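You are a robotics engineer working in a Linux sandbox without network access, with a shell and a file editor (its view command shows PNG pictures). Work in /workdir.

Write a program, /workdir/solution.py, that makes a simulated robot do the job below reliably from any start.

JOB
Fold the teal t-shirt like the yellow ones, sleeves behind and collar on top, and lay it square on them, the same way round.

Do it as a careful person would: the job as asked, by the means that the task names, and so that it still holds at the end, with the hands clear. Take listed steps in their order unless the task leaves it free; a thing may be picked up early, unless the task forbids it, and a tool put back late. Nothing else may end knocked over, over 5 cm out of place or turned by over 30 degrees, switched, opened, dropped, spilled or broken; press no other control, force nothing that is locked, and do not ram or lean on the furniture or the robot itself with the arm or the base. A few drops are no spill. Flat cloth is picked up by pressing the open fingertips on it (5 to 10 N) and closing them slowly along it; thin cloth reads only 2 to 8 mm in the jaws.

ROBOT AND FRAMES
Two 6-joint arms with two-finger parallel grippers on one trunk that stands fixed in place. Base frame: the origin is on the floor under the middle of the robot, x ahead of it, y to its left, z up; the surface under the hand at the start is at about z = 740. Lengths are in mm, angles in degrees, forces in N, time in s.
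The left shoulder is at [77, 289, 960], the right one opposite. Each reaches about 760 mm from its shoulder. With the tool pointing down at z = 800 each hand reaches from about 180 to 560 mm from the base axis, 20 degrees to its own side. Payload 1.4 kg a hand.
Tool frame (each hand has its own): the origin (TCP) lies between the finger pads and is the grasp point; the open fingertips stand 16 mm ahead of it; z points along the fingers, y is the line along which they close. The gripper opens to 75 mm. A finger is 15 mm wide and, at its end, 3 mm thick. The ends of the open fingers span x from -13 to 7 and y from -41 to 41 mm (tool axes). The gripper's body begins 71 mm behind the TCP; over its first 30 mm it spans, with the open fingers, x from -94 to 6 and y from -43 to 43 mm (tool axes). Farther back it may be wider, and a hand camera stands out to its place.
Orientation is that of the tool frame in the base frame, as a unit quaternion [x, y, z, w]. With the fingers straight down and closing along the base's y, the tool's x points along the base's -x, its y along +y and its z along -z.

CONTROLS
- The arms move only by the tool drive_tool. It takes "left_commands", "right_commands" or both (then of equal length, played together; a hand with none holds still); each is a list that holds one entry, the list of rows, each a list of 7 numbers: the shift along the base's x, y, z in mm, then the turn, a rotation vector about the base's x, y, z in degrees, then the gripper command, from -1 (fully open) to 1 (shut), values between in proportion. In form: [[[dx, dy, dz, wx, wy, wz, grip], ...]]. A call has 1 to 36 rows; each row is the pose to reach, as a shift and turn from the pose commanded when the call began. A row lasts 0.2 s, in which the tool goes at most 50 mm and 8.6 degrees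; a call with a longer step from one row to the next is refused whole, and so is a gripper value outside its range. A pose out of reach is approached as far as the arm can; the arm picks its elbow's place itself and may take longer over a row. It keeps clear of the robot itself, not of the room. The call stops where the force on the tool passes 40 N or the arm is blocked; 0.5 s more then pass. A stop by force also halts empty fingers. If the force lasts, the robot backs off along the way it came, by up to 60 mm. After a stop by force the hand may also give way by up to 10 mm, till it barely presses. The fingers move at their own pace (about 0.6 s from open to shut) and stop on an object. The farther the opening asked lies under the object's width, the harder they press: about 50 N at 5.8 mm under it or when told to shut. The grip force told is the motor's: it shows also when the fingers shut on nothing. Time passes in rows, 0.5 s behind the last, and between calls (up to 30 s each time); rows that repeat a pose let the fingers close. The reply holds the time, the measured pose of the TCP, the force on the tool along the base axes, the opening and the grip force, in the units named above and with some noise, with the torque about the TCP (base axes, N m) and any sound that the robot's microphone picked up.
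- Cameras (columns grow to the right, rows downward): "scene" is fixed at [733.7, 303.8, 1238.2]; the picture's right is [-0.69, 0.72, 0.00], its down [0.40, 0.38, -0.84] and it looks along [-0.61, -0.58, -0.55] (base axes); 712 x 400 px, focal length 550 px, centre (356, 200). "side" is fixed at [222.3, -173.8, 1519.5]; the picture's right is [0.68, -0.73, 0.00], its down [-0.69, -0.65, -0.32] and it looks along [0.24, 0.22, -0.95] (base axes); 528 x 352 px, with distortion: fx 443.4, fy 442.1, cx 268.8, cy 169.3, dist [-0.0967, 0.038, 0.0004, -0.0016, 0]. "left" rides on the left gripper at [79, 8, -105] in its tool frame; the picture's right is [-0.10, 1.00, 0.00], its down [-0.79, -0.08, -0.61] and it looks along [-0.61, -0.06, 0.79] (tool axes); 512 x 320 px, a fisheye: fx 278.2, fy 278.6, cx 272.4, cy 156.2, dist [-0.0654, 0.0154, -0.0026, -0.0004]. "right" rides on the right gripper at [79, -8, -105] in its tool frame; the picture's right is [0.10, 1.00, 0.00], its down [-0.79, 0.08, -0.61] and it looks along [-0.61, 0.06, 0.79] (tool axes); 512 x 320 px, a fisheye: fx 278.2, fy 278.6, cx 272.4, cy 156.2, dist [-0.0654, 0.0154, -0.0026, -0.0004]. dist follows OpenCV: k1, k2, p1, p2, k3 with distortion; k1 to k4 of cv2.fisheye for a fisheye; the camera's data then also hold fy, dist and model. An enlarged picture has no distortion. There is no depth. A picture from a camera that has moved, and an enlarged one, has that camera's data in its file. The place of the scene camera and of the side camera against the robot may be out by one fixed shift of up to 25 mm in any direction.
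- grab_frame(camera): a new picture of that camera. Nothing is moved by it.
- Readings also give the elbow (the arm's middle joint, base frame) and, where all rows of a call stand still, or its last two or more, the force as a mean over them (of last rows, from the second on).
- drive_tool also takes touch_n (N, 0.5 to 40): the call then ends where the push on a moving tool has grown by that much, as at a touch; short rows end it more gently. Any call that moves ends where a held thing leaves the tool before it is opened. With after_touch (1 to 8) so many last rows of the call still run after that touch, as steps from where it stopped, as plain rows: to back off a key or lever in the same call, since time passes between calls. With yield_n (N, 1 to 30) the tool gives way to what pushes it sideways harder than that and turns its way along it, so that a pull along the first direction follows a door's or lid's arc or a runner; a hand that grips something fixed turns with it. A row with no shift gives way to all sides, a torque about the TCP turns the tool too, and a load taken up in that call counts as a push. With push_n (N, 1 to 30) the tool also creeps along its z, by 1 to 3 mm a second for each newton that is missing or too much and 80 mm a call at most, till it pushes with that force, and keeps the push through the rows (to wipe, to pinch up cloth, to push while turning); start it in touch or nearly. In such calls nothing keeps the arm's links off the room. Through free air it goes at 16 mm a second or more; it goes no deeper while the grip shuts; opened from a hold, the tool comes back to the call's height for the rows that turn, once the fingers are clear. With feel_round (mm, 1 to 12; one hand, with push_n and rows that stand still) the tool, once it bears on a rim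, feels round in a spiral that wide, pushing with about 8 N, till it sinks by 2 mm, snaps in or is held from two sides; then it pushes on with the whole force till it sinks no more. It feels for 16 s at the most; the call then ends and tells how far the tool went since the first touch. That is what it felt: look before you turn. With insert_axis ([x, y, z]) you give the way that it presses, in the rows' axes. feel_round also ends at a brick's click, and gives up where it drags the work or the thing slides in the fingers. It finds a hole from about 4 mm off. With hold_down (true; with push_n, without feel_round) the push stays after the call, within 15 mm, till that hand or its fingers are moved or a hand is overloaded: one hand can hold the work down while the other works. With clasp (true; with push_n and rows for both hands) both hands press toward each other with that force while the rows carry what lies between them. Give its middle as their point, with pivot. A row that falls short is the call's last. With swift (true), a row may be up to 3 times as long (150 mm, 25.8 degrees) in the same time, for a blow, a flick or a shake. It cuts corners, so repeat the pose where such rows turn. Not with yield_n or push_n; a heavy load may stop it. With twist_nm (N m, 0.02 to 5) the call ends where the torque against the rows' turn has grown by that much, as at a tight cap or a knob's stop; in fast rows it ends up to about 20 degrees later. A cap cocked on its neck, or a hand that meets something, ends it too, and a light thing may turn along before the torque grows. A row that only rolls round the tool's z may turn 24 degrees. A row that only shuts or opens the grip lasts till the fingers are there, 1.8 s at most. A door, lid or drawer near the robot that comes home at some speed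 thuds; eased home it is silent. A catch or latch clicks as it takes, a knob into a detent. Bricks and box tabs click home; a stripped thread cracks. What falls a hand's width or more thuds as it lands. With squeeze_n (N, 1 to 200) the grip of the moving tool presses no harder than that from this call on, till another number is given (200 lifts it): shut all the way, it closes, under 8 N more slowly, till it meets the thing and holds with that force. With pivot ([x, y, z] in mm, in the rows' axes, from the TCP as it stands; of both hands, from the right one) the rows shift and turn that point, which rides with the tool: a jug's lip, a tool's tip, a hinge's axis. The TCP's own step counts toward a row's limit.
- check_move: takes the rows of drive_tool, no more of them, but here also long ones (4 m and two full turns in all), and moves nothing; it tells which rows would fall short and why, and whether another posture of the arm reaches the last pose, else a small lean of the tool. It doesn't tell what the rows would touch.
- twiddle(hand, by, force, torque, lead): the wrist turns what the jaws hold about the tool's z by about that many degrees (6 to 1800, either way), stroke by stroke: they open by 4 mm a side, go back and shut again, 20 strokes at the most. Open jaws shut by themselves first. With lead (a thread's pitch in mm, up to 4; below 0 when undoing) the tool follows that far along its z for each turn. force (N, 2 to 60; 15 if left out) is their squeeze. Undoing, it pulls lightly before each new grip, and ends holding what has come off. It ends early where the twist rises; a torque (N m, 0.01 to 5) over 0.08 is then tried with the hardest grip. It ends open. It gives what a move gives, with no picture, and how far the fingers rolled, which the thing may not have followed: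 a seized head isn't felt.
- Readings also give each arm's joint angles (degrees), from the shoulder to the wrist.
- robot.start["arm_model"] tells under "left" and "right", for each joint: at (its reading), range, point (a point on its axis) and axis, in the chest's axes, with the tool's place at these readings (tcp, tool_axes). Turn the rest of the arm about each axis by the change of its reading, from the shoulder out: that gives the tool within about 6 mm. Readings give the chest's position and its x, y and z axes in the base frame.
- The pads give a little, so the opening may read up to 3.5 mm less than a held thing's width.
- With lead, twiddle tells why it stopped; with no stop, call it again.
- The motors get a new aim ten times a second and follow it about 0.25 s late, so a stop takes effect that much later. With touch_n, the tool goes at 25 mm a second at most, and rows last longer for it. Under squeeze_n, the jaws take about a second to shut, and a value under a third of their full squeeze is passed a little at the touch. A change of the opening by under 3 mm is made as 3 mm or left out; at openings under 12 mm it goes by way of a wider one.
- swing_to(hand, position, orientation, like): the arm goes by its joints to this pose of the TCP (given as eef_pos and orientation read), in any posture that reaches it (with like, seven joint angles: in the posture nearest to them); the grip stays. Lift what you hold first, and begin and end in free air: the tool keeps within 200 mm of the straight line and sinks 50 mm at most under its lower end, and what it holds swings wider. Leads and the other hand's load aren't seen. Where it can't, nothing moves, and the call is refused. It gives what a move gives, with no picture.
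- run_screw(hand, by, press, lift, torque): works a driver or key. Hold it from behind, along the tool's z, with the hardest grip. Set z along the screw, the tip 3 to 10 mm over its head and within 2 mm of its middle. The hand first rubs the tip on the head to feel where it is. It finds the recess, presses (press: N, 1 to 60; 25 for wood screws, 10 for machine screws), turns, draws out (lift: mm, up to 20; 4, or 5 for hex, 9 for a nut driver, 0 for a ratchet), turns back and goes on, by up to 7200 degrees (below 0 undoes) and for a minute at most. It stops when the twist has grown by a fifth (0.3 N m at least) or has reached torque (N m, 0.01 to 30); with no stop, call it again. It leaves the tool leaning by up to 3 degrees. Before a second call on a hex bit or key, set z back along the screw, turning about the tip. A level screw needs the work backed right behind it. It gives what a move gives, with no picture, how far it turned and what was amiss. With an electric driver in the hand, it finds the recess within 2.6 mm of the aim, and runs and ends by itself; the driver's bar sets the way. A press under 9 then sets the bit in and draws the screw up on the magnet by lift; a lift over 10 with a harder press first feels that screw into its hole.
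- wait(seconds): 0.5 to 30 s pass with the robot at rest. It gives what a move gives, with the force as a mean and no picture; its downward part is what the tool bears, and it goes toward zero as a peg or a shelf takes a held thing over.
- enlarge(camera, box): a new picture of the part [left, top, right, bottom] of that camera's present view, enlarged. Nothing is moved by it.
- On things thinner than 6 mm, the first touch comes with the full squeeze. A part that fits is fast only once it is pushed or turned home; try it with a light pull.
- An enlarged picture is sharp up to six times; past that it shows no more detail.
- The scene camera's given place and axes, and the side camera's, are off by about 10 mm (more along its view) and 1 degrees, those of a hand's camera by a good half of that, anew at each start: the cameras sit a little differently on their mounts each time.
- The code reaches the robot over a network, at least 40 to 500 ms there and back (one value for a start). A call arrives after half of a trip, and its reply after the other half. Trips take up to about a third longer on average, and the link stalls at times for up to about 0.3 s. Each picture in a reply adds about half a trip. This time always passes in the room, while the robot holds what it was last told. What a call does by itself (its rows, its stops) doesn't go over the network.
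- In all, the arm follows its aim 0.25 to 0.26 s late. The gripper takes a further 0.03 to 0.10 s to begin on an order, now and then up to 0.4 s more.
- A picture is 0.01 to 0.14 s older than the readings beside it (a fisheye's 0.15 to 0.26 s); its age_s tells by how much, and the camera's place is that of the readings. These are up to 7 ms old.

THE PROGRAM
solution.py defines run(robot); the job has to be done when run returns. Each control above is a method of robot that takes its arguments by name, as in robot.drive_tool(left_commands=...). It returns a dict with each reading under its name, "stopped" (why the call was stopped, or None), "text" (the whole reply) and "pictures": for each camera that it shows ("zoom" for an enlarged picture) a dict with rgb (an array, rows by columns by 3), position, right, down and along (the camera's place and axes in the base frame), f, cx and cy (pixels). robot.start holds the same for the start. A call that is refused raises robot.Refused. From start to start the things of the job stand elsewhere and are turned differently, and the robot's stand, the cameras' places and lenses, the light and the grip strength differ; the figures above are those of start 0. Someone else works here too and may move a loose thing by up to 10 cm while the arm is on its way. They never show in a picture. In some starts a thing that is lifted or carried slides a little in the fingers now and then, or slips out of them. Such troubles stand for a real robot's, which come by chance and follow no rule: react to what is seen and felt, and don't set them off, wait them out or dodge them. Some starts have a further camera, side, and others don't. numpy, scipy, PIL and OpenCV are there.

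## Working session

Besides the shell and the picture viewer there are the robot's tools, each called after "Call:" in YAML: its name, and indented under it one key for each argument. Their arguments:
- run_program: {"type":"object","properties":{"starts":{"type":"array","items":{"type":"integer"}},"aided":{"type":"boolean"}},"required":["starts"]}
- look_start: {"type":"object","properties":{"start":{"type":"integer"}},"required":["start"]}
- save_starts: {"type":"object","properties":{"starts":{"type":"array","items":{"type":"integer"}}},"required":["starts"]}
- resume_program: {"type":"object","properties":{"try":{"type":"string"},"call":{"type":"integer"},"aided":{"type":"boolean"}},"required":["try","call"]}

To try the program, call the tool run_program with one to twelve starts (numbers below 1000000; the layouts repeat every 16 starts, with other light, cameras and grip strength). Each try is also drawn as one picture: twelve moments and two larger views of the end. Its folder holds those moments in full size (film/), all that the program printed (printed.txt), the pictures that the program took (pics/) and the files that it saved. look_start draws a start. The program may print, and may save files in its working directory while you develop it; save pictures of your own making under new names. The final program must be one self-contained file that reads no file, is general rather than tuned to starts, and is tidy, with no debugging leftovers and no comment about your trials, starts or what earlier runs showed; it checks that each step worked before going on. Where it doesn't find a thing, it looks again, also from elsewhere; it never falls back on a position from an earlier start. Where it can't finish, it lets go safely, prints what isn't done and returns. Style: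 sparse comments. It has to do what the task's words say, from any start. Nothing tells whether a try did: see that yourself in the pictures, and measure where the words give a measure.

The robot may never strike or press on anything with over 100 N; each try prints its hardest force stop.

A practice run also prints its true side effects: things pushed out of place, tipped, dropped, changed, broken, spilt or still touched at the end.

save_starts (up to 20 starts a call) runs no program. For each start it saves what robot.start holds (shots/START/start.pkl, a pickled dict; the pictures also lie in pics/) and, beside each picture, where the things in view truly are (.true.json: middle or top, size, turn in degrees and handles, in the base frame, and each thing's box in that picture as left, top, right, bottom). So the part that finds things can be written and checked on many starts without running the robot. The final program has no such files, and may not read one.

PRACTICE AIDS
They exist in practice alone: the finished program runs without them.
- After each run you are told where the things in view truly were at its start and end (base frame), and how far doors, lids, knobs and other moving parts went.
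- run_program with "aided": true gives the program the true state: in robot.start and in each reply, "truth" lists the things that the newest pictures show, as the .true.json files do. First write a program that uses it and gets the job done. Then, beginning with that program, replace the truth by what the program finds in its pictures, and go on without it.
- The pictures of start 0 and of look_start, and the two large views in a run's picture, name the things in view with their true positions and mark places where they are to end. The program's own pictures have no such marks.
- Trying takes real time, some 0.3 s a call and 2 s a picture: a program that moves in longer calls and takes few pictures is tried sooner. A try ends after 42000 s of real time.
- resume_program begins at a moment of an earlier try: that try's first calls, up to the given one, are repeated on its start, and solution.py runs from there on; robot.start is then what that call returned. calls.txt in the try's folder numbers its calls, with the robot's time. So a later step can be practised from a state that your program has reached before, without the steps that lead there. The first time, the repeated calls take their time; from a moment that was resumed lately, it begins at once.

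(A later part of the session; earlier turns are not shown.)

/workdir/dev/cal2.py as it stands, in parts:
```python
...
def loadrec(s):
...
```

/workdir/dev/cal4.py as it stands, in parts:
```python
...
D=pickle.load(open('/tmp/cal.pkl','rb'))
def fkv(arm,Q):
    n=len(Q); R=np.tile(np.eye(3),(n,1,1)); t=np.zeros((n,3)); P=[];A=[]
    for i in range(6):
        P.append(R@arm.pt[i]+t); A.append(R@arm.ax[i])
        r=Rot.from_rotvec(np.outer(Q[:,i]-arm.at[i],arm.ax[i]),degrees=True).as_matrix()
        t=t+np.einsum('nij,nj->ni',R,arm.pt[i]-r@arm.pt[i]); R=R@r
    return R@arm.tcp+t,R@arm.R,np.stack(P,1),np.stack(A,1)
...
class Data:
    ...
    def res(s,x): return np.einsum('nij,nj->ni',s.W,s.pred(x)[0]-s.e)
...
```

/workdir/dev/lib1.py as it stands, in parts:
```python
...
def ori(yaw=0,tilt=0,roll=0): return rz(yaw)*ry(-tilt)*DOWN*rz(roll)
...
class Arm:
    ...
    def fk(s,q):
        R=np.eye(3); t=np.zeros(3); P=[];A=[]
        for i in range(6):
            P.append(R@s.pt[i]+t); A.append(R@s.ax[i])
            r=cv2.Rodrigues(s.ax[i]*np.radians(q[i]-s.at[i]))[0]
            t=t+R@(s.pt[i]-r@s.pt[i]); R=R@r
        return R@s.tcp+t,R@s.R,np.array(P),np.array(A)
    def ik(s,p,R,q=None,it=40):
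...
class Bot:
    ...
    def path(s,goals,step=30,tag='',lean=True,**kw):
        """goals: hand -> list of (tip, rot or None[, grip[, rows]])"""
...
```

```bash
cd /workdir/dev; cat > cal7.py <<'E'
from cal4 import *
from lib1 import ori
ds=[]
for (s,cam),(m,L,T) in D.items():
    L=[l for l in L if l['tip'][2]>760 and l['n']>90 and l['med']<.65]; d=Data(m,L)
    q=d.arm.ik(np.array([350,300*(1 if cam=='left' else -1),900.]),ori(0))[0]; pp,R,P,A=d.arm.fk(q); d.J=np.radians(np.cross(A,pp-P).T); ds.append(d)
pr=np.r_[.4,.4,.5,4,2,3.5,[.45]*3,4,4,6,[0]*6,2,2,2,[0]*12]; on=pr>0
def cost(g,show=False,back=1):
    C=0; X=[]
    for d in ds:
        p,R,P,A=fkv(d.arm,d.q); c=p+R@np.array([g[0],0,-120]); d.g=(np.cross(c[:,None]-P,[0,0,-1])*A).sum(2)/1000
        x0=np.zeros(33); x0[27:33]=back*np.array([-.12,-.04,.06,-.05,-.04,-.1]); x0[13:18]=g[1:6]; x0[18:21]=g[6],0,g[7]
        def full(y):
            x=x0.copy(); x[on]+=y*pr[on]; x[18:21]-=d.J@x[:6]; return x
        if not hasattr(d,'w'):
            d.w=np.ones(len(d.L)); d.y=np.zeros(on.sum())
        for it in range(3 if show else 1):
            f=lambda y:np.r_[(d.w[:,None]*d.res(full(y))).ravel(),y]
            if show or not hasattr(d,'Jy'):
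                r=least_squares(f,d.y,max_nfev=6); d.y=r.x; d.Jy=r.jac
            if show: r=np.sqrt((d.res(full(d.y))**2).mean(1)); d.w=1/np.sqrt(1+(r/2)**4)
        if show: r=least_squares(f,d.y,max_nfev=6); d.y=r.x; d.Jy=r.jac
        r0=f(d.y); r0=r0-d.Jy@np.linalg.lstsq(d.Jy,r0,rcond=None)[0]; X.append(r0)
    if show: print(np.round(g,2),round(sum(x@x for x in X)),'\n',np.mean([d.y*pr[on] for d in ds],0),'\n',np.std([d.y*pr[on] for d in ds],0))
    return np.concatenate(X)
g=np.array([-30,0,-.5,4,8.6,0,1,2.])
for it in range(3):
    cost(g,True); g=least_squares(cost,g,max_nfev=4,x_scale=[10,1,1,1,1,1,1,1]).x
cost(g,True); cost(g,True,0)
for g in ([-30,0,0,4,8,0,1,2],[-44,0,0,4,8,0,1,2],[0,0,0,4,8,0,1,2]): cost(np.array(g,float),True)
E
time python3 cal7.py
```

```text
[-30.    0.   -0.5   4.    8.6   0.    1.    2. ] 3088 
 [-0.1   0.04 -0.06  0.55  0.45  0.33  0.01 -0.04  0.02  2.13 -0.66 -0.14  0.74 -0.1   0.14] 
 [0.36 0.24 0.46 2.97 1.47 2.64 0.35 0.43 0.09 4.19 3.05 6.65 1.02 1.25 1.14]
[-10.32   0.31  -0.97   5.72  12.52 -12.05   1.72   4.05] 3024 
 [-0.09 -0.05  0.03  0.46  0.47  0.36  0.    0.2   0.02  2.49 -0.66  1.13 -0.06 -0.12 -0.04] 
 [0.36 0.24 0.45 2.96 1.48 2.66 0.35 0.44 0.09 4.24 3.04 6.71 1.05 1.33 1.22]
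[-10.15   0.23  -1.     6.59  14.47 -22.95   1.68   4.67] 3022 
 [-0.08  0.    0.04  0.41  0.47  0.38 -0.    0.26  0.02  2.58 -0.66  1.71 -0.02 -0.13 -0.09] 
 [0.36 0.25 0.46 2.96 1.48 2.66 0.34 0.43 0.09 4.23 3.03 6.77 1.05 1.36 1.24]
[-10.83   0.17  -0.98   6.85  14.76 -25.64   1.66   4.65] 3024 
 [-0.07  0.03  0.03  0.41  0.47  0.38 -0.    0.26  0.02  2.58 -0.66  1.83 -0.01 -0.13 -0.03] 
 [0.36 0.25 0.46 2.96 1.48 2.66 0.34 0.43 0.09 4.24 3.03 6.79 1.05 1.37 1.24]
[-10.83   0.17  -0.98   6.85  14.76 -25.64   1.66   4.65] 3567 
 [-0.06 -0.12  0.47  0.17  0.47  0.39 -0.01  0.2   0.01  2.85 -0.67  2.58  0.02 -0.13  0.52] 
 [0.34 0.24 0.42 2.94 1.48 2.68 0.35 0.44 0.1  4.22 3.08 6.6  1.11 1.23 1.26]
[-30.   0.   0.   4.   8.   0.   1.   2.] 3152 
 [-0.12  0.03 -0.13  0.52  0.46  0.32  0.   -0.05  0.02  2.06 -0.66  0.02  1.25 -0.11  0.69] 
 [0.37 0.24 0.46 2.95 1.48 2.66 0.35 0.44 0.09 4.26 3.07 6.65 1.03 1.27 1.14]
[-44.   0.   0.   4.   8.   0.   1.   2.] 3187 
 [-0.12  0.02 -0.15  0.56  0.45  0.31  0.   -0.14  0.02  1.9  -0.66  0.05  1.21 -0.11  0.54] 
 [0.37 0.25 0.46 2.95 1.48 2.66 0.35 0.44 0.09 4.27 3.08 6.65 1.04 1.26 1.13]
[0. 0. 0. 4. 8. 0. 1. 2.] 3106 
 [-0.12  0.03 -0.1   0.41  0.48  0.32  0.    0.16  0.02  2.39 -0.67 -0.06  1.37 -0.11  0.99] 
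 [0.36 0.24 0.46 2.96 1.48 2.66 0.35 0.44 0.1  4.24 3.07 6.67 1.03 1.28 1.19]
real	0m13.914s
user	0m14.784s
sys	0m0.080s
```

```bash
mkdir -p /workdir/dev/src && cd /workdir/dev/src && cat > a_base.py <<'E'
import cv2
import numpy as np
from scipy.ndimage import map_coordinates
from scipy.optimize import least_squares
from scipy.spatial.transform import Rotation

HANDS = ('left', 'right')
SIDE = {'left': 1, 'right': -1}
TABLE = 740.0
TIP = np.array([0, 0, 16.0])
UP = np.array([0, 0, 1.0])


def mirrored(half):
    half = np.array(half, float)
    return np.vstack([half, half[-2::-1] * [1, -1]])


# Outlines in mm: u runs towards the collar, v across; the shirt's origin is the middle of its hem.
SHIRT = mirrored([(1, 166.5), (267, 167), (252, 206), (344, 261), (351, 256), (410, 153),
                  (444, 67), (457, 55), (447, 42), (442, 22), (441, 0)])
MIDDLE = 229.0


class Trouble(Exception):
    """The job cannot go on."""


def spin(vector):
    return cv2.Rodrigues(np.radians(np.array(vector, float)))[0]


def angles(matrix):
    return np.degrees(cv2.Rodrigues(matrix)[0].ravel())


def hand_axes(yaw, tilt=0.0):
    """Fingers down, turned by yaw, with the tips swung away from the camera's side by tilt."""
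    return spin([0, 0, yaw]) @ spin([0, 180 - tilt, 0])


class Frame:
    """A place and heading on the table."""

    def __init__(self, x, y, yaw):
        self.place, self.yaw, self.axes = np.array([x, y], float), yaw, spin([0, 0, yaw])

    def __call__(self, u=0.0, v=0.0, height=0.0):
        return np.r_[self.place, TABLE] + self.axes @ [u, v, height]

    def moved(self, u, v=0.0, turn=0.0):
        return Frame(*self(u, v)[:2], self.yaw + turn)

    def local(self, points):
        return (points[..., :2] - self.place) @ self.axes[:2, :2]

    def world(self, points):
        return points @ self.axes[:2, :2].T + self.place


def distance(points, polygon):
    """Distance of each point from a polygon's edge, negative inside."""
    a, b = polygon, np.roll(polygon, -1, axis=0)
    ab, ap = b - a, points[:, None] - a
    t = np.clip((ap * ab).sum(2) / ((ab * ab).sum(1) + 1e-9), 0, 1)
    gap = np.linalg.norm(ap - t[..., None] * ab, axis=2).min(1)
    across = (a[:, 1] > points[:, 1:]) != (b[:, 1] > points[:, 1:])
    inside = (across & (ap[..., 0] < ab[:, 0] * ap[..., 1] / (ab[:, 1] + 1e-9))).sum(1) % 2
    return np.where(inside, -gap, gap)


class Arm:
    """Kinematics of one arm, and the gap between where it reads and where it is."""

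    JOINTS = [0, 1, 3, 4, 5, 6]
    SAG = np.array([0, 0, -0.5, 4.5, 9.5, 0]) / 1000
    # Likely size of each fault: joint offsets, shift of the arm, turn and shift of the camera.
    SPREAD = np.array([0.4, 0.3, 0.5, 4, 2, 3.5, 1.5, 1.5, 1.5, 0.45, 0.45, 0.45, 5, 5, 6])

    def __init__(self, model, chest):
        self.zero = np.array(model['at'])[self.JOINTS]
        self.low, self.high = (np.array(model['range'])[self.JOINTS] + [3, -3]).T
        self.low[2] = 20
        self.points = np.array(model['point'])[self.JOINTS] + chest
        self.axes = np.array(model['axis'])[self.JOINTS]
        self.axes /= np.linalg.norm(self.axes, axis=1, keepdims=True)
        self.tool = Rotation.from_matrix(np.array(model['tool_axes']).T).as_matrix()
        self.tip = np.array(model['tcp']) + chest + self.tool @ TIP
        self.fault = np.zeros(len(self.SPREAD))
        rest = self.solve(np.array([350, self.points[0, 1], 885]), hand_axes(0), self.zero)[0]
        tip, _, points, axes = self.chain(rest)
        self.rest_lever = np.radians(np.cross(axes, tip - points).T)

    def chain(self, q):
        turn, shift, points, axes = np.eye(3), np.zeros(3), [], []
        for point, axis, angle in zip(self.points, self.axes, q - self.zero):
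            points.append(turn @ point + shift)
            axes.append(turn @ axis)
            turn = turn @ spin(axis * angle)
            shift = points[-1] - turn @ point
        return turn @ self.tip + shift, turn @ self.tool, np.array(points), np.array(axes)

    def solve(self, tip, tool, q):
        """Joint angles for a pose, and whether they reach it."""
        last = np.inf
        for _ in range(30):
            at, now, points, axes = self.chain(q)
            miss = np.r_[tip - at, 200 * np.radians(angles(tool @ now.T))]
            size = np.linalg.norm(miss)
            if size < 0.5 or abs(last - size) < 0.1:
                break
            lever = np.vstack([np.cross(axes, at - points).T, 200 * axes.T])
            step = np.degrees(np.linalg.solve(lever.T @ lever + 100 * np.eye(6), lever.T @ miss))
            q, last = np.clip(q + step * min(1, 20 / abs(step).max()), self.low, self.high), size
        return q, size < 1.5

    def error(self, q):
        """The turn and shift from a place on the hand as read to its true place."""
        tip, tool, points, axes = self.chain(q)
        weight = (np.cross(tip + tool @ [-15, 0, -136] - points, -UP) * axes).sum(1)
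        true_tip, true_tool = self.chain(q + self.fault[:6] + self.SAG * weight)[:2]
        turn = true_tool @ tool.T
        return turn, true_tip - turn @ tip + self.fault[6:9] + [1, 0, 2.5] - self.rest_lever @ self.fault[:6]

    def aim(self, tip, tool):
        """The pose to command for a true one; the fingers lean outwards where reach needs it."""
        out = tip - self.points[0]
        hinge = np.array([out[1], -out[0], 0]) / np.linalg.norm(out[:2])
        q = self.solve(tip, tool, self.zero)[0]
        for lean in range(0, 70, 3):
            for _ in range(2):
                turn, shift = self.error(q)
                pose = turn.T @ (tip - shift), turn.T @ spin(hinge * lean) @ tool
                q, reached = self.solve(*pose, q)
            if reached:
                return pose
        raise Trouble(f'{tip.round()} is out of reach')


class View:
    """A hand camera's picture, sorted into teal, yellow and table pixels."""

    def __init__(self, picture, arm, q):
        self.picture, self.arm, self.q = picture, arm, q
        self.focal = np.array([picture['f'], picture['fy']])
        self.centre = np.array([picture['cx'], picture['cy']]) - 0.5
        self.angles = np.linspace(0, 1.3, 200)
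        self.radii = self.angles * (1 + sum(k * self.angles ** (2 * i + 2) for i, k in enumerate(picture['dist'])))
        r, g, b = cv2.split(cv2.GaussianBlur(np.asarray(picture['rgb'], np.float32), (0, 0), 0.9))
        self.blue, self.green = (b - r) / (r + g + b + 30), (2 * g - r - b) / (r + g + b + 30)
        kinds = {'teal': self.blue > 0.055, 'yellow': self.blue < -0.14, 'table': abs(self.blue + 0.035) < 0.075}
        self.mask = {k: cv2.morphologyEx(np.uint8(m & (self.green > 0.04)), cv2.MORPH_OPEN, np.ones((3, 3)))
                     for k, m in kinds.items()}
        self.place()

    def place(self):
        turn, shift = self.arm.error(self.q)
        axes = np.array([self.picture[k] for k in ('right', 'down', 'along')], float).T
        self.at = turn @ (self.picture['position'] + axes @ self.arm.fault[12:]) + shift
        self.axes = turn @ axes @ spin(self.arm.fault[9:12])

    def rays(self, pixels):
        flat = (pixels - self.centre) / self.focal
        radius = np.linalg.norm(flat, axis=1) + 1e-9
        angle = np.interp(radius, self.radii, self.angles)
        return np.c_[flat * (np.sin(angle) / radius)[:, None], np.cos(angle)]

    def ground(self, rays, height):
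        rays = rays @ self.axes.T
        return self.at[:2] + rays[:, :2] * ((TABLE + height - self.at[2]) / np.minimum(rays[:, 2], -0.05))[:, None]

    def outline(self, colour, beside=('table',), most=120):
        """Rays to the places where a colour borders on one of the others."""
        mask = self.mask[colour]
        rings = [c[::2, 0] for c in cv2.findContours(mask, cv2.RETR_EXTERNAL, cv2.CHAIN_APPROX_NONE)[0]
                 if cv2.contourArea(c) > 60]
        if not rings:
            return np.zeros((0, 3))
        pixels = np.vstack(rings)
        soft = cv2.GaussianBlur(np.float32(mask), (0, 0), 2)
        normal = -np.stack([cv2.Sobel(soft, -1, 1, 0), cv2.Sobel(soft, -1, 0, 1)], -1)[pixels[:, 1], pixels[:, 0]]
        normal /= np.linalg.norm(normal, axis=1, keepdims=True) + 1e-9
        steps = np.arange(-3.5, 4.6, 0.5)
        line = pixels[:, None] + normal[:, None] * steps[:, None]

        def read(image, order):
            return map_coordinates(image, [line[..., 1], line[..., 0]], order=order)

        outside = np.max([self.mask[k] for k in beside], axis=0)
        good = (read(mask, 0)[:, 0] > 0) & read(outside, 0)[:, -2:].all(1) & (read(self.green, 1).min(1) > 0.035)
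        blue = read(self.blue, 1)
        share = np.clip((blue - blue[:, -1:]) / (blue[:, :1] - blue[:, -1:] + 1e-9), 0, 1)
        rays = self.rays((pixels + normal * (steps[0] + 0.5 * share.sum(1, keepdims=True) - 0.25))[good])
        rays = rays[(rays @ self.axes.T)[:, 2] < -0.35]
        return rays[np.linspace(0, len(rays) - 1, min(most, len(rays))).astype(int)]


def robust_fit(misses, start, scales, prior=lambda x: []):
    """Least squares in which points that miss by more than a shrinking scale count less and less."""
    x = np.array(start, float)
    for scale in scales:
        weight = 1 / np.sqrt(1 + (misses(x) / scale) ** 2)
        x = least_squares(lambda y: np.r_[weight * misses(y), prior(y)], x, x_scale='jac', max_nfev=6).x
    return x


def calibrate(arms, views, shirt):
    """Fits the faults of both arms and the flat shirt's place to its outline in all views."""
    rays = [view.outline('teal', most=70) for view in views]

    def misses(x):
        for arm, fault in zip(arms, x[3:].reshape(2, -1)):
            arm.fault = fault * Arm.SPREAD
        for view in views:
            view.place()
        points = np.vstack([view.ground(r, 3) for view, r in zip(views, rays)])
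        return distance(Frame(*x[:3]).local(points), SHIRT)

    start = np.r_[shirt.place, shirt.yaw, np.concatenate([arm.fault / Arm.SPREAD for arm in arms])]
    x = robust_fit(misses, start, (40, 15, 6, 2.5, 2), lambda x: 2.5 * x[3:])
    return Frame(*x[:3]), np.mean(abs(misses(x)) < 4)
E
cd .. && cat > t_cal.py <<'E'
import sys,time,pickle; sys.path.insert(0,'src')
from a_base import *
from cal2 import loadrec
np.set_printoptions(suppress=True,linewidth=200,precision=1)
SUB={'A':[2,7,1],'B':[2,7,4,1],'C':[2,7,6,4],'D':[2,7,6,4,1,5],'E':[2,13,8]}
res={k:[] for k in SUB}
for s in [0,2,3,4,5,6,7,10,11,13,14,15]:
    rec=loadrec(s); st=rec[0][1]; t=[t for t in st['truth'] if 'teal' in t['name']][0]; S=Frame(t['own_corners'][1][0]-.3,t['centre'][1],0)
    arms=[Arm(st['arm_model'][h],np.array([0,0,960.])) for h in HANDS]
    V=[[View(r['pictures'][h],a,np.array(r[h+'_joint angles'])[Arm.JOINTS]) for tag,r in rec if tag in('start',h)] for h,a in zip(HANDS,arms)]
    def tips(F):
        o=[]
        for a,vs in zip(arms,V):
            for v in vs:
                p,R=a.chain(v.q)[:2]
                if p[2]<865: T,d=a.error(v.q); P=T@p+d; o.append(np.r_[F.local(P),P[2],angles(T)])
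        return np.array(o)
    def touches():
        o=[]
        for h,a in zip(HANDS,arms):
            for tag,r in rec:
                if tag=='touch-12':
                    q=np.array(r[h+'_joint angles'])[Arm.JOINTS]; T,d=a.error(q); o.append((T@(np.array(r[h+'_eef_pos'])+Rotation.from_quat(r[h+'_orientation']).apply(TIP))+d)[2]-740)
        return np.array(o)
    F,q=calibrate(arms,V[0]+V[1],S); ref=tips(F); print(s,'all',F.place-S.place,round(F.yaw,1),round(q,2),'touch',touches())
    for k,idx in SUB.items():
        for a in arms: a.fault*=0
        t0=time.process_time(); F,q=calibrate(arms,[vs[i] for vs in V for i in [0]+[j+1 for j in idx]],S.moved(15,-15,3)); e=tips(F)-ref; res[k].append(e)
        print('    ',k,'%.1fs'%(time.process_time()-t0),F.place-S.place,round(F.yaw,1),round(q,2),'max',abs(e).max(0),'touch',touches())
for k in res: e=np.vstack(res[k]); print(k,np.sqrt((e**2).mean(0)),abs(e).max(0))
E
time OMP_NUM_THREADS=1 python3 t_cal.py
```

```text
0 all [-3.2 -0.7] -0.3 0.87 touch [4.5 5.6 8.6 3.5 4.2 5.1]
     A 1.9s [-1.3 -1.9] -0.1 0.94 max [4.8 2.3 3.3 0.4 0.4 0.3] touch [ 6.1  7.6 10.2  3.3  4.2  4.8]
     B 2.3s [-2.6 -1.6] 0.1 0.94 max [2.6 3.9 2.7 0.2 0.2 0.3] touch [ 6.4  7.7 10.3  3.7  4.5  5.1]
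     C 2.4s [-1.6 -2. ] -0.2 0.94 max [1.9 1.1 2.5 0.3 0.3 0.2] touch [5.5 6.9 9.7 3.  3.8 4.4]
     D 3.3s [-2. -2.] -0.1 0.92 max [1.6 1.6 1.6 0.2 0.2 0.2] touch [3.8 5.1 8.  2.4 3.1 3.9]
     E 2.1s [-3.6 -1.5] 0.3 0.93 max [4.4 5.  3.1 0.4 0.3 0.6] touch [5.3 7.  8.6 4.  5.1 5.3]
2 all [-0.4  1.9] -0.0 0.92 touch [5.3 5.9 7.  4.4 4.6 6.9]
     A 2.1s [0.5 1.9] -0.4 0.96 max [5.5 4.6 2.5 0.6 0.4 0.6] touch [3.3 4.2 5.1 1.7 2.2 4.3]
     B 2.6s [-1.1  1. ] -0.5 0.95 max [2.8 6.1 2.8 0.3 0.7 0.6] touch [3.8 4.7 5.7 2.1 2.2 4.4]
     C 2.4s [-0.1  1.4] 0.0 0.94 max [0.5 1.3 2.2 0.1 0.2 0.1] touch [3.  3.8 4.7 4.  4.2 6.2]
     D 3.4s [0.1 0.9] 0.1 0.93 max [0.8 2.5 2.  0.3 0.3 0.1] touch [3.2 3.9 5.1 3.9 4.2 6.1]
     E 1.9s [-4.4  1.8] -0.6 0.92 max [3.9 7.7 3.7 0.4 0.8 0.6] touch [3.7 4.6 5.3 2.1 2.3 4.2]
3 all [-0.7  0.4] -0.3 0.93 touch [2.7 2.3 4.6 3.9 3.9 6.2]
     A 1.7s [-0.5  0.4] -0.0 0.96 max [4.8 4.5 3.2 0.6 0.4 0.4] touch [3.9 3.8 6.1 1.6 2.  4.3]
     B 2.4s [-3.1  0.4] -0.1 0.97 max [2.  4.6 2.4 0.2 0.5 0.2] touch [4.1 3.9 5.9 2.4 2.5 4.8]
     C 2.4s [-0.5  0.2] -0.2 0.96 max [1.6 1.2 2.5 0.  0.1 0.1] touch [4.1 3.9 6.  3.3 3.4 5.7]
     D 3.0s [-0.6  0.1] -0.2 0.95 max [1.9 1.  2.1 0.1 0.1 0.1] touch [3.6 3.4 5.5 3.9 4.1 6.3]
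     E 1.9s [-6.3  0.1] -0.1 0.96 max [6.6 5.7 3.4 0.6 0.5 0.3] touch [3.4 3.5 5.1 2.2 2.4 4.4]
4 all [-2.4  0.3] 0.0 0.92 touch [2.6 2.8 4.5 1.8 1.8 4.8]
     A 2.1s [0.2 0.8] -0.0 0.98 max [5.5 3.7 3.3 0.3 0.6 0.3] touch [2.5 3.4 4.8 2.7 2.9 5.9]
     B 2.4s [-2.9 -0.8] 0.5 0.96 max [3.  4.9 2.8 0.3 0.5 0.5] touch [4.  4.3 6.2 3.2 3.3 6.1]
     C 2.6s [-1.8 -0.9] 0.2 0.94 max [1.4 1.3 3.1 0.2 0.1 0.4] touch [3.8 4.1 6.  2.8 2.8 5.7]
     D 3.3s [-1.6 -1. ] 0.2 0.93 max [1.4 1.4 2.5 0.2 0.2 0.4] touch [2.9 3.2 5.1 3.3 3.4 6.3]
     E 1.8s [-5.4 -0.6] 0.3 0.96 max [4.8 4.9 2.2 0.4 0.4 0.3] touch [2.9 3.4 4.8 2.6 2.9 5.4]
5 all [-1.1 -0.2] 0.1 0.86 touch [3.6 3.7 5.  5.1 5.2 7.2]
     A 1.8s [-0.2 -0. ] -0.1 0.93 max [3.4 3.2 2.2 0.3 0.2 0.3] touch [2.3 2.5 3.8 2.7 3.1 4.7]
     B 2.2s [-2.1 -0.2] -0.0 0.91 max [2.5 3.6 2.  0.2 0.3 0.1] touch [3.3 3.3 4.6 3.1 3.3 5. ]
     C 2.4s [-0.  -0.5] 0.1 0.88 max [1.3 2.  0.9 0.2 0.1 0.1] touch [3.4 3.4 4.8 4.5 4.7 6.5]
     D 3.5s [-0.2 -0.5] 0.0 0.87 max [0.9 2.  1.7 0.1 0.3 0.1] touch [3.3 3.4 4.8 3.4 3.7 5.3]
     E 2.2s [-3.6  0.1] -0.6 0.88 max [4.  8.1 2.5 0.5 0.6 0.7] touch [2.3 2.5 3.5 3.1 3.3 4.8]
6 all [-0.7  1.3] -0.2 0.94 touch [2.4 3.2 4.9 4.3 4.2 6.4]
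     A 2.3s [1.  1.7] -0.5 0.95 max [4.7 2.8 2.7 0.3 0.4 0.4] touch [2.1 3.2 4.8 2.5 2.6 4.7]
     B 2.4s [-2.1  0.8] -0.1 0.97 max [1.3 2.5 2.  0.2 0.4 0.2] touch [2.9 3.6 5.4 2.9 2.8 4.9]
     C 2.4s [-1.   0.2] -0.2 0.93 max [1.3 1.7 2.1 0.2 0.2 0.2] touch [2.8 3.5 5.4 3.5 3.4 5.4]
     D 3.3s [-0.7  0.6] -0.2 0.95 max [1.3 1.5 2.7 0.1 0.1 0.1] touch [3.3 4.1 5.9 3.3 3.2 5.3]
     E 2.2s [-4.   0.3] 0.0 0.95 max [4.4 3.8 2.4 0.3 0.4 0.3] touch [2.4 3.4 4.9 2.5 2.3 4.2]
7 all [-4.1  2.6] -0.2 0.8 touch [2.8 2.8 6.2 4.6 4.9 6.7]
     A 2.1s [-3.   2.3] 0.1 0.86 max [3.6 4.1 1.  0.4 0.4 0.5] touch [2.1 2.2 5.3 3.3 4.  5.2]
     B 2.6s [-4.7  3. ] -0.3 0.82 max [2.2 2.4 0.7 0.3 0.3 0.2] touch [3.  3.1 6.2 4.6 5.  6.7]
     C 2.8s [-4.4  2.9] -0.3 0.83 max [0.8 1.1 0.8 0.3 0.3 0.3] touch [2.8 2.9 6.  4.8 5.  6.7]
     D 3.8s [-3.6  3.1] -0.3 0.79 max [1.  1.1 1.1 0.2 0.1 0.3] touch [2.2 2.2 5.6 3.3 3.7 5.3]
     E 1.8s [-6.9  1.6] -0.3 0.86 max [3.8 4.3 1.5 0.4 0.6 0.2] touch [2.7 3.1 6.1 4.4 4.8 5.7]
10 all [-2.4  0.2] 0.1 0.92 touch [3.  2.8 4.8 2.6 4.2 4.4]
     A 2.0s [-1.8 -1.8] 1.2 0.96 max [4.6 6.4 4.8 0.6 1.2 1.1] touch [1.2 1.2 3.  2.7 5.3 4.5]
     B 2.7s [-3.6 -0.6] 0.7 0.96 max [3.7 5.7 3.5 0.5 0.5 0.6] touch [1.6 1.6 3.4 4.7 6.5 6.6]
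     C 2.7s [-2.   0.6] 0.2 0.96 max [2.8 1.1 1.4 0.3 0.3 0.2] touch [2.2 2.1 4.  3.  4.5 5.5]
     D 4.0s [-2.5  0.4] 0.1 0.93 max [1.7 1.4 0.7 0.4 0.3 0.1] touch [2.  1.9 4.  2.1 3.8 4.5]
     E 2.1s [-3.7  0.1] 0.0 0.94 max [2.2 3.3 3.1 0.6 0.5 0.1] touch [2.2 2.3 4.1 2.7 4.9 4.8]
11 all [-1.5 -1. ] -0.1 0.89 touch [2.6 3.6 6.  4.4 3.7 6.5]
     A 1.9s [ 0.2 -1.3] 0.1 0.94 max [5.5 3.7 2.6 0.4 0.4 0.3] touch [3.6 5.  7.3 1.5 1.1 3.7]
     B 2.6s [-2.2 -1.9] 0.2 0.94 max [3.3 4.4 2.1 0.3 0.3 0.3] touch [3.8 4.9 7.3 2.3 1.8 4.2]
     C 2.8s [ 0.3 -1.9] 0.0 0.93 max [1.9 1.1 2.5 0.2 0.2 0.1] touch [3.7 4.8 7.3 2.7 2.4 4.8]
     D 3.9s [ 0.  -1.8] 0.1 0.91 max [1.4 1.2 2.  0.1 0.2 0.2] touch [3.4 4.6 7.  2.6 2.1 4.7]
     E 2.1s [-5.1 -1.8] 0.2 0.93 max [3.6 5.7 3.3 0.4 0.5 0.3] touch [3.1 4.3 6.3 1.3 1.  3.2]
13 all [-1.3  0.4] -0.1 0.92 touch [4.2 3.7 6.1 5.3 5.8 7.9]
     A 2.0s [1.1 0.4] -0.4 0.95 max [5.8 3.9 1.9 0.4 0.5 0.6] touch [1.9 1.7 3.9 4.6 5.5 7.3]
     B 2.5s [-2.5 -0.2] -0.3 0.95 max [2.2 4.6 1.1 0.4 0.6 0.4] touch [3.  2.5 4.8 5.3 5.9 7.6]
     C 2.4s [-1.5 -0.7] 0.2 0.94 max [2.1 1.4 2.2 0.2 0.1 0.2] touch [1.9 1.2 3.7 5.8 6.4 8.2]
     D 3.2s [-1.4 -1. ] 0.2 0.93 max [2.3 1.9 2.5 0.3 0.1 0.2] touch [1.4 0.8 3.4 5.6 6.2 8. ]
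     E 1.9s [-4.3  0.5] -0.3 0.94 max [4.9 4.8 2.7 0.2 0.5 0.3] touch [1.3 1.3 2.9 4.3 5.  6.4]
14 all [-2.1  0.6] -0.0 0.89 touch [5.  5.6 7.7 4.3 5.5 8.1]
     A 2.1s [0.2 1.9] -0.6 0.96 max [6.  5.5 2.6 0.6 0.5 0.7] touch [4.7 5.8 7.5 2.9 4.5 6.8]
     B 2.5s [-3.4  0.7] -0.2 0.95 max [3.  5.9 1.4 0.5 0.6 0.2] touch [5.7 6.4 8.2 3.7 5.1 7.2]
     C 2.5s [-0.6  0.7] -0.2 0.93 max [1.5 1.5 1.5 0.3 0.2 0.3] touch [5.4 6.2 8.  4.3 5.7 8. ]
     D 3.6s [-0.6  0.7] -0.1 0.92 max [1.6 1.5 1.6 0.1 0.2 0.2] touch [5.1 5.9 7.8 4.  5.3 7.8]
     E 2.3s [-6.4  0.4] 0.0 0.92 max [4.9 6.5 1.8 0.4 0.7 0.1] touch [5.2 6.2 7.5 2.6 3.8 5.9]
15 all [-0.2  0.7] -0.1 0.91 touch [3.8 3.8 4.7 3.3 4.4 6.7]
     A 2.1s [1.8 1.2] -0.1 0.94 max [6.6 4.8 4.4 0.5 0.6 0.2] touch [4.  4.3 5.2 3.6 5.2 7.4]
     B 2.3s [-1.3  0.5] -0.1 0.94 max [3.2 3.8 4.8 0.3 0.2 0.2] touch [5.1 5.  6.3 4.  5.3 7.5]
     C 2.5s [-0.5  0.4] 0.1 0.94 max [2.5 1.8 4.5 0.2 0.3 0.2] touch [5.1 4.9 6.4 3.8 5.2 7.4]
     D 3.4s [-0.4 -0.4] 0.1 0.94 max [2.  2.6 3.1 0.6 0.5 0.2] touch [2.6 2.8 4.2 3.1 4.5 6.6]
     E 1.9s [-2.6  2.3] -0.8 0.96 max [4.7 8.4 2.7 0.8 0.5 0.7] touch [3.3 3.9 4.4 2.  3.9 5.3]
A [3.  1.7 1.5 0.2 0.4 0.4] [6.6 6.4 4.8 0.6 1.2 1.1]
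B [1.3 1.4 1.4 0.2 0.2 0.3] [3.7 6.1 4.8 0.5 0.7 0.6]
C [1.  0.6 1.2 0.1 0.1 0.1] [2.8 2.  4.5 0.3 0.3 0.4]
D [0.8 0.8 1.1 0.1 0.2 0.1] [2.3 2.6 3.1 0.6 0.5 0.4]
E [2.4 2.3 1.4 0.2 0.3 0.4] [6.6 8.4 3.7 0.8 0.8 0.7]
real	4m41.419s
user	4m40.200s
sys	0m1.278s
```

```bash
cd /workdir/dev && cat > t_prep.py <<'E'
import sys,time,pickle; sys.path.insert(0,'src')
from a_base import *
from cal2 import loadrec
out={}
for s in [0,2,3,4,5,6,7,10,11,13,14,15]:
    rec=loadrec(s); st=rec[0][1]; t=[t for t in st['truth'] if 'teal' in t['name']][0]; S=Frame(t['own_corners'][1][0]-.3,t['centre'][1],0)
    arms=[Arm(st['arm_model'][h],np.array([0,0,960.])) for h in HANDS]
    V=[[View(r['pictures'][h],a,np.array(r[h+'_joint angles'])[Arm.JOINTS]) for tag,r in rec if tag in('start',h)] for h,a in zip(HANDS,arms)]
    F,q=calibrate(arms,[vs[i] for vs in V for i in [0]+[j+1 for j in [2,7,6,4,1,5]]],S)
    P={}
    for tag,r in rec:
        for t in r.get('truth',[]):
            if 'yellow' in t['name']: P[int(t['centre'][2]>760)]=(*t['centre'][:2],t['yaw']+90)
    out[s]=([a.fault for a in arms],(*F.place,F.yaw),(*S.place,0),P); print(s,P,flush=True)
pickle.dump(out,open('/tmp/faults.pkl','wb'))
E
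cat > t_util.py <<'E'
import sys,time,pickle; sys.path.insert(0,'src')
from a_base import *
from cal2 import loadrec
np.set_printoptions(suppress=True,linewidth=200,precision=1)
def load(s):
    rec=loadrec(s); st=rec[0][1]; fl,F,S,P=pickle.load(open('/tmp/faults.pkl','rb'))[s]
    arms=[Arm(st['arm_model'][h],np.array([0,0,960.])) for h in HANDS]
    for a,f in zip(arms,fl): a.fault=f
    V=[[View(r['pictures'][h],a,np.array(r[h+'_joint angles'])[Arm.JOINTS]) for tag,r in rec if tag in('start',h)] for h,a in zip(HANDS,arms)]
    return V,Frame(*F),[Frame(*P[i]) for i in(0,1)]
def pixels(v,pts):
    d=(pts-v.at)@v.axes; r=np.linalg.norm(d[...,:2],axis=-1)+1e-9
    return v.centre+v.focal*d[...,:2]*(np.interp(np.arctan2(r,d[...,2]),v.angles,v.radii,right=9)/r)[...,None]
def rect(v,F,h,u0,u1,v0,v1,k=2):
    U,W=np.meshgrid(np.arange(u0,u1,1/k),np.arange(v1,v0,-1/k)); P=np.concatenate([F.world(np.stack([U,W],-1)),np.full(U.shape+(1,),TABLE+h)],-1)
    px=pixels(v,P).astype(np.float32); return cv2.remap(np.asarray(v.picture['rgb']),px[...,0],px[...,1],cv2.INTER_CUBIC)
def draw(im,poly,u0,v1,k=2,col=(255,0,0),closed=True):
    cv2.polylines(im,[np.int32(np.c_[(poly[:,0]-u0)*k,(v1-poly[:,1])*k]*16)],closed,col,1,cv2.LINE_AA,4)
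def sheet(ims,cols,f):
    ims=ims+[ims[0]*0]*(-len(ims)%cols); cv2.imwrite(f,np.vstack([np.hstack(ims[i:i+cols]) for i in range(0,len(ims),cols)])[...,::-1])
E
export OMP_NUM_THREADS=1; python3 t_prep.py; cat > t_p1.py <<'E'
from t_util import *
ims=[]
for s in (7,10,13,2):
    V,S,P=load(s); vs=sorted(V[1],key=lambda v:np.linalg.norm(v.at[:2]-P[1].place)-v.mask['yellow'].sum()/400)[:3]
    for v in vs:
        im=rect(v,P[1],36,-150,150,-125,125); draw(im,np.array([(-114.5,-94.5),(114.5,-94.5),(114.5,94.5),(-114.5,94.5)]),-150,125)
        cv2.putText(im,f'{s} {P[1].local(v.at).round()} {v.at[2]:.0f}',(5,20),0,.6,(255,0,0),2); ims.append(im)
sheet(ims,3,'/tmp/m.png')
E
python3 t_p1.py
```

```text
0 {1: (394.0, -444.0, 5.0), 0: (407.0, -436.0, 2.0)}
2 {1: (411.0, -293.0, 6.0), 0: (423.0, -285.0, 3.0)}
3 {1: (341.0, -395.0, 4.0), 0: (353.0, -388.0, 2.0)}
4 {1: (332.0, -368.0, 5.0), 0: (344.0, -361.0, 3.0)}
5 {1: (523.0, -301.0, 2.0), 0: (533.0, -297.0, -1.0)}
6 {1: (352.0, -383.0, -5.0), 0: (362.0, -385.0, -7.0)}
7 {1: (304.0, -253.0, -2.0), 0: (314.0, -250.0, -4.0)}
10 {1: (322.0, -283.0, 0.0), 0: (332.0, -280.0, -2.0)}
11 {1: (359.0, -427.0, -5.0), 0: (369.0, -429.0, -7.0)}
13 {1: (381.0, -324.0, 11.0), 0: (392.0, -312.0, 8.0)}
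14 {1: (354.0, -378.0, -3.0), 0: (364.0, -378.0, -6.0)}
15 {1: (356.0, -334.0, 9.0), 0: (368.0, -323.0, 7.0)}
```

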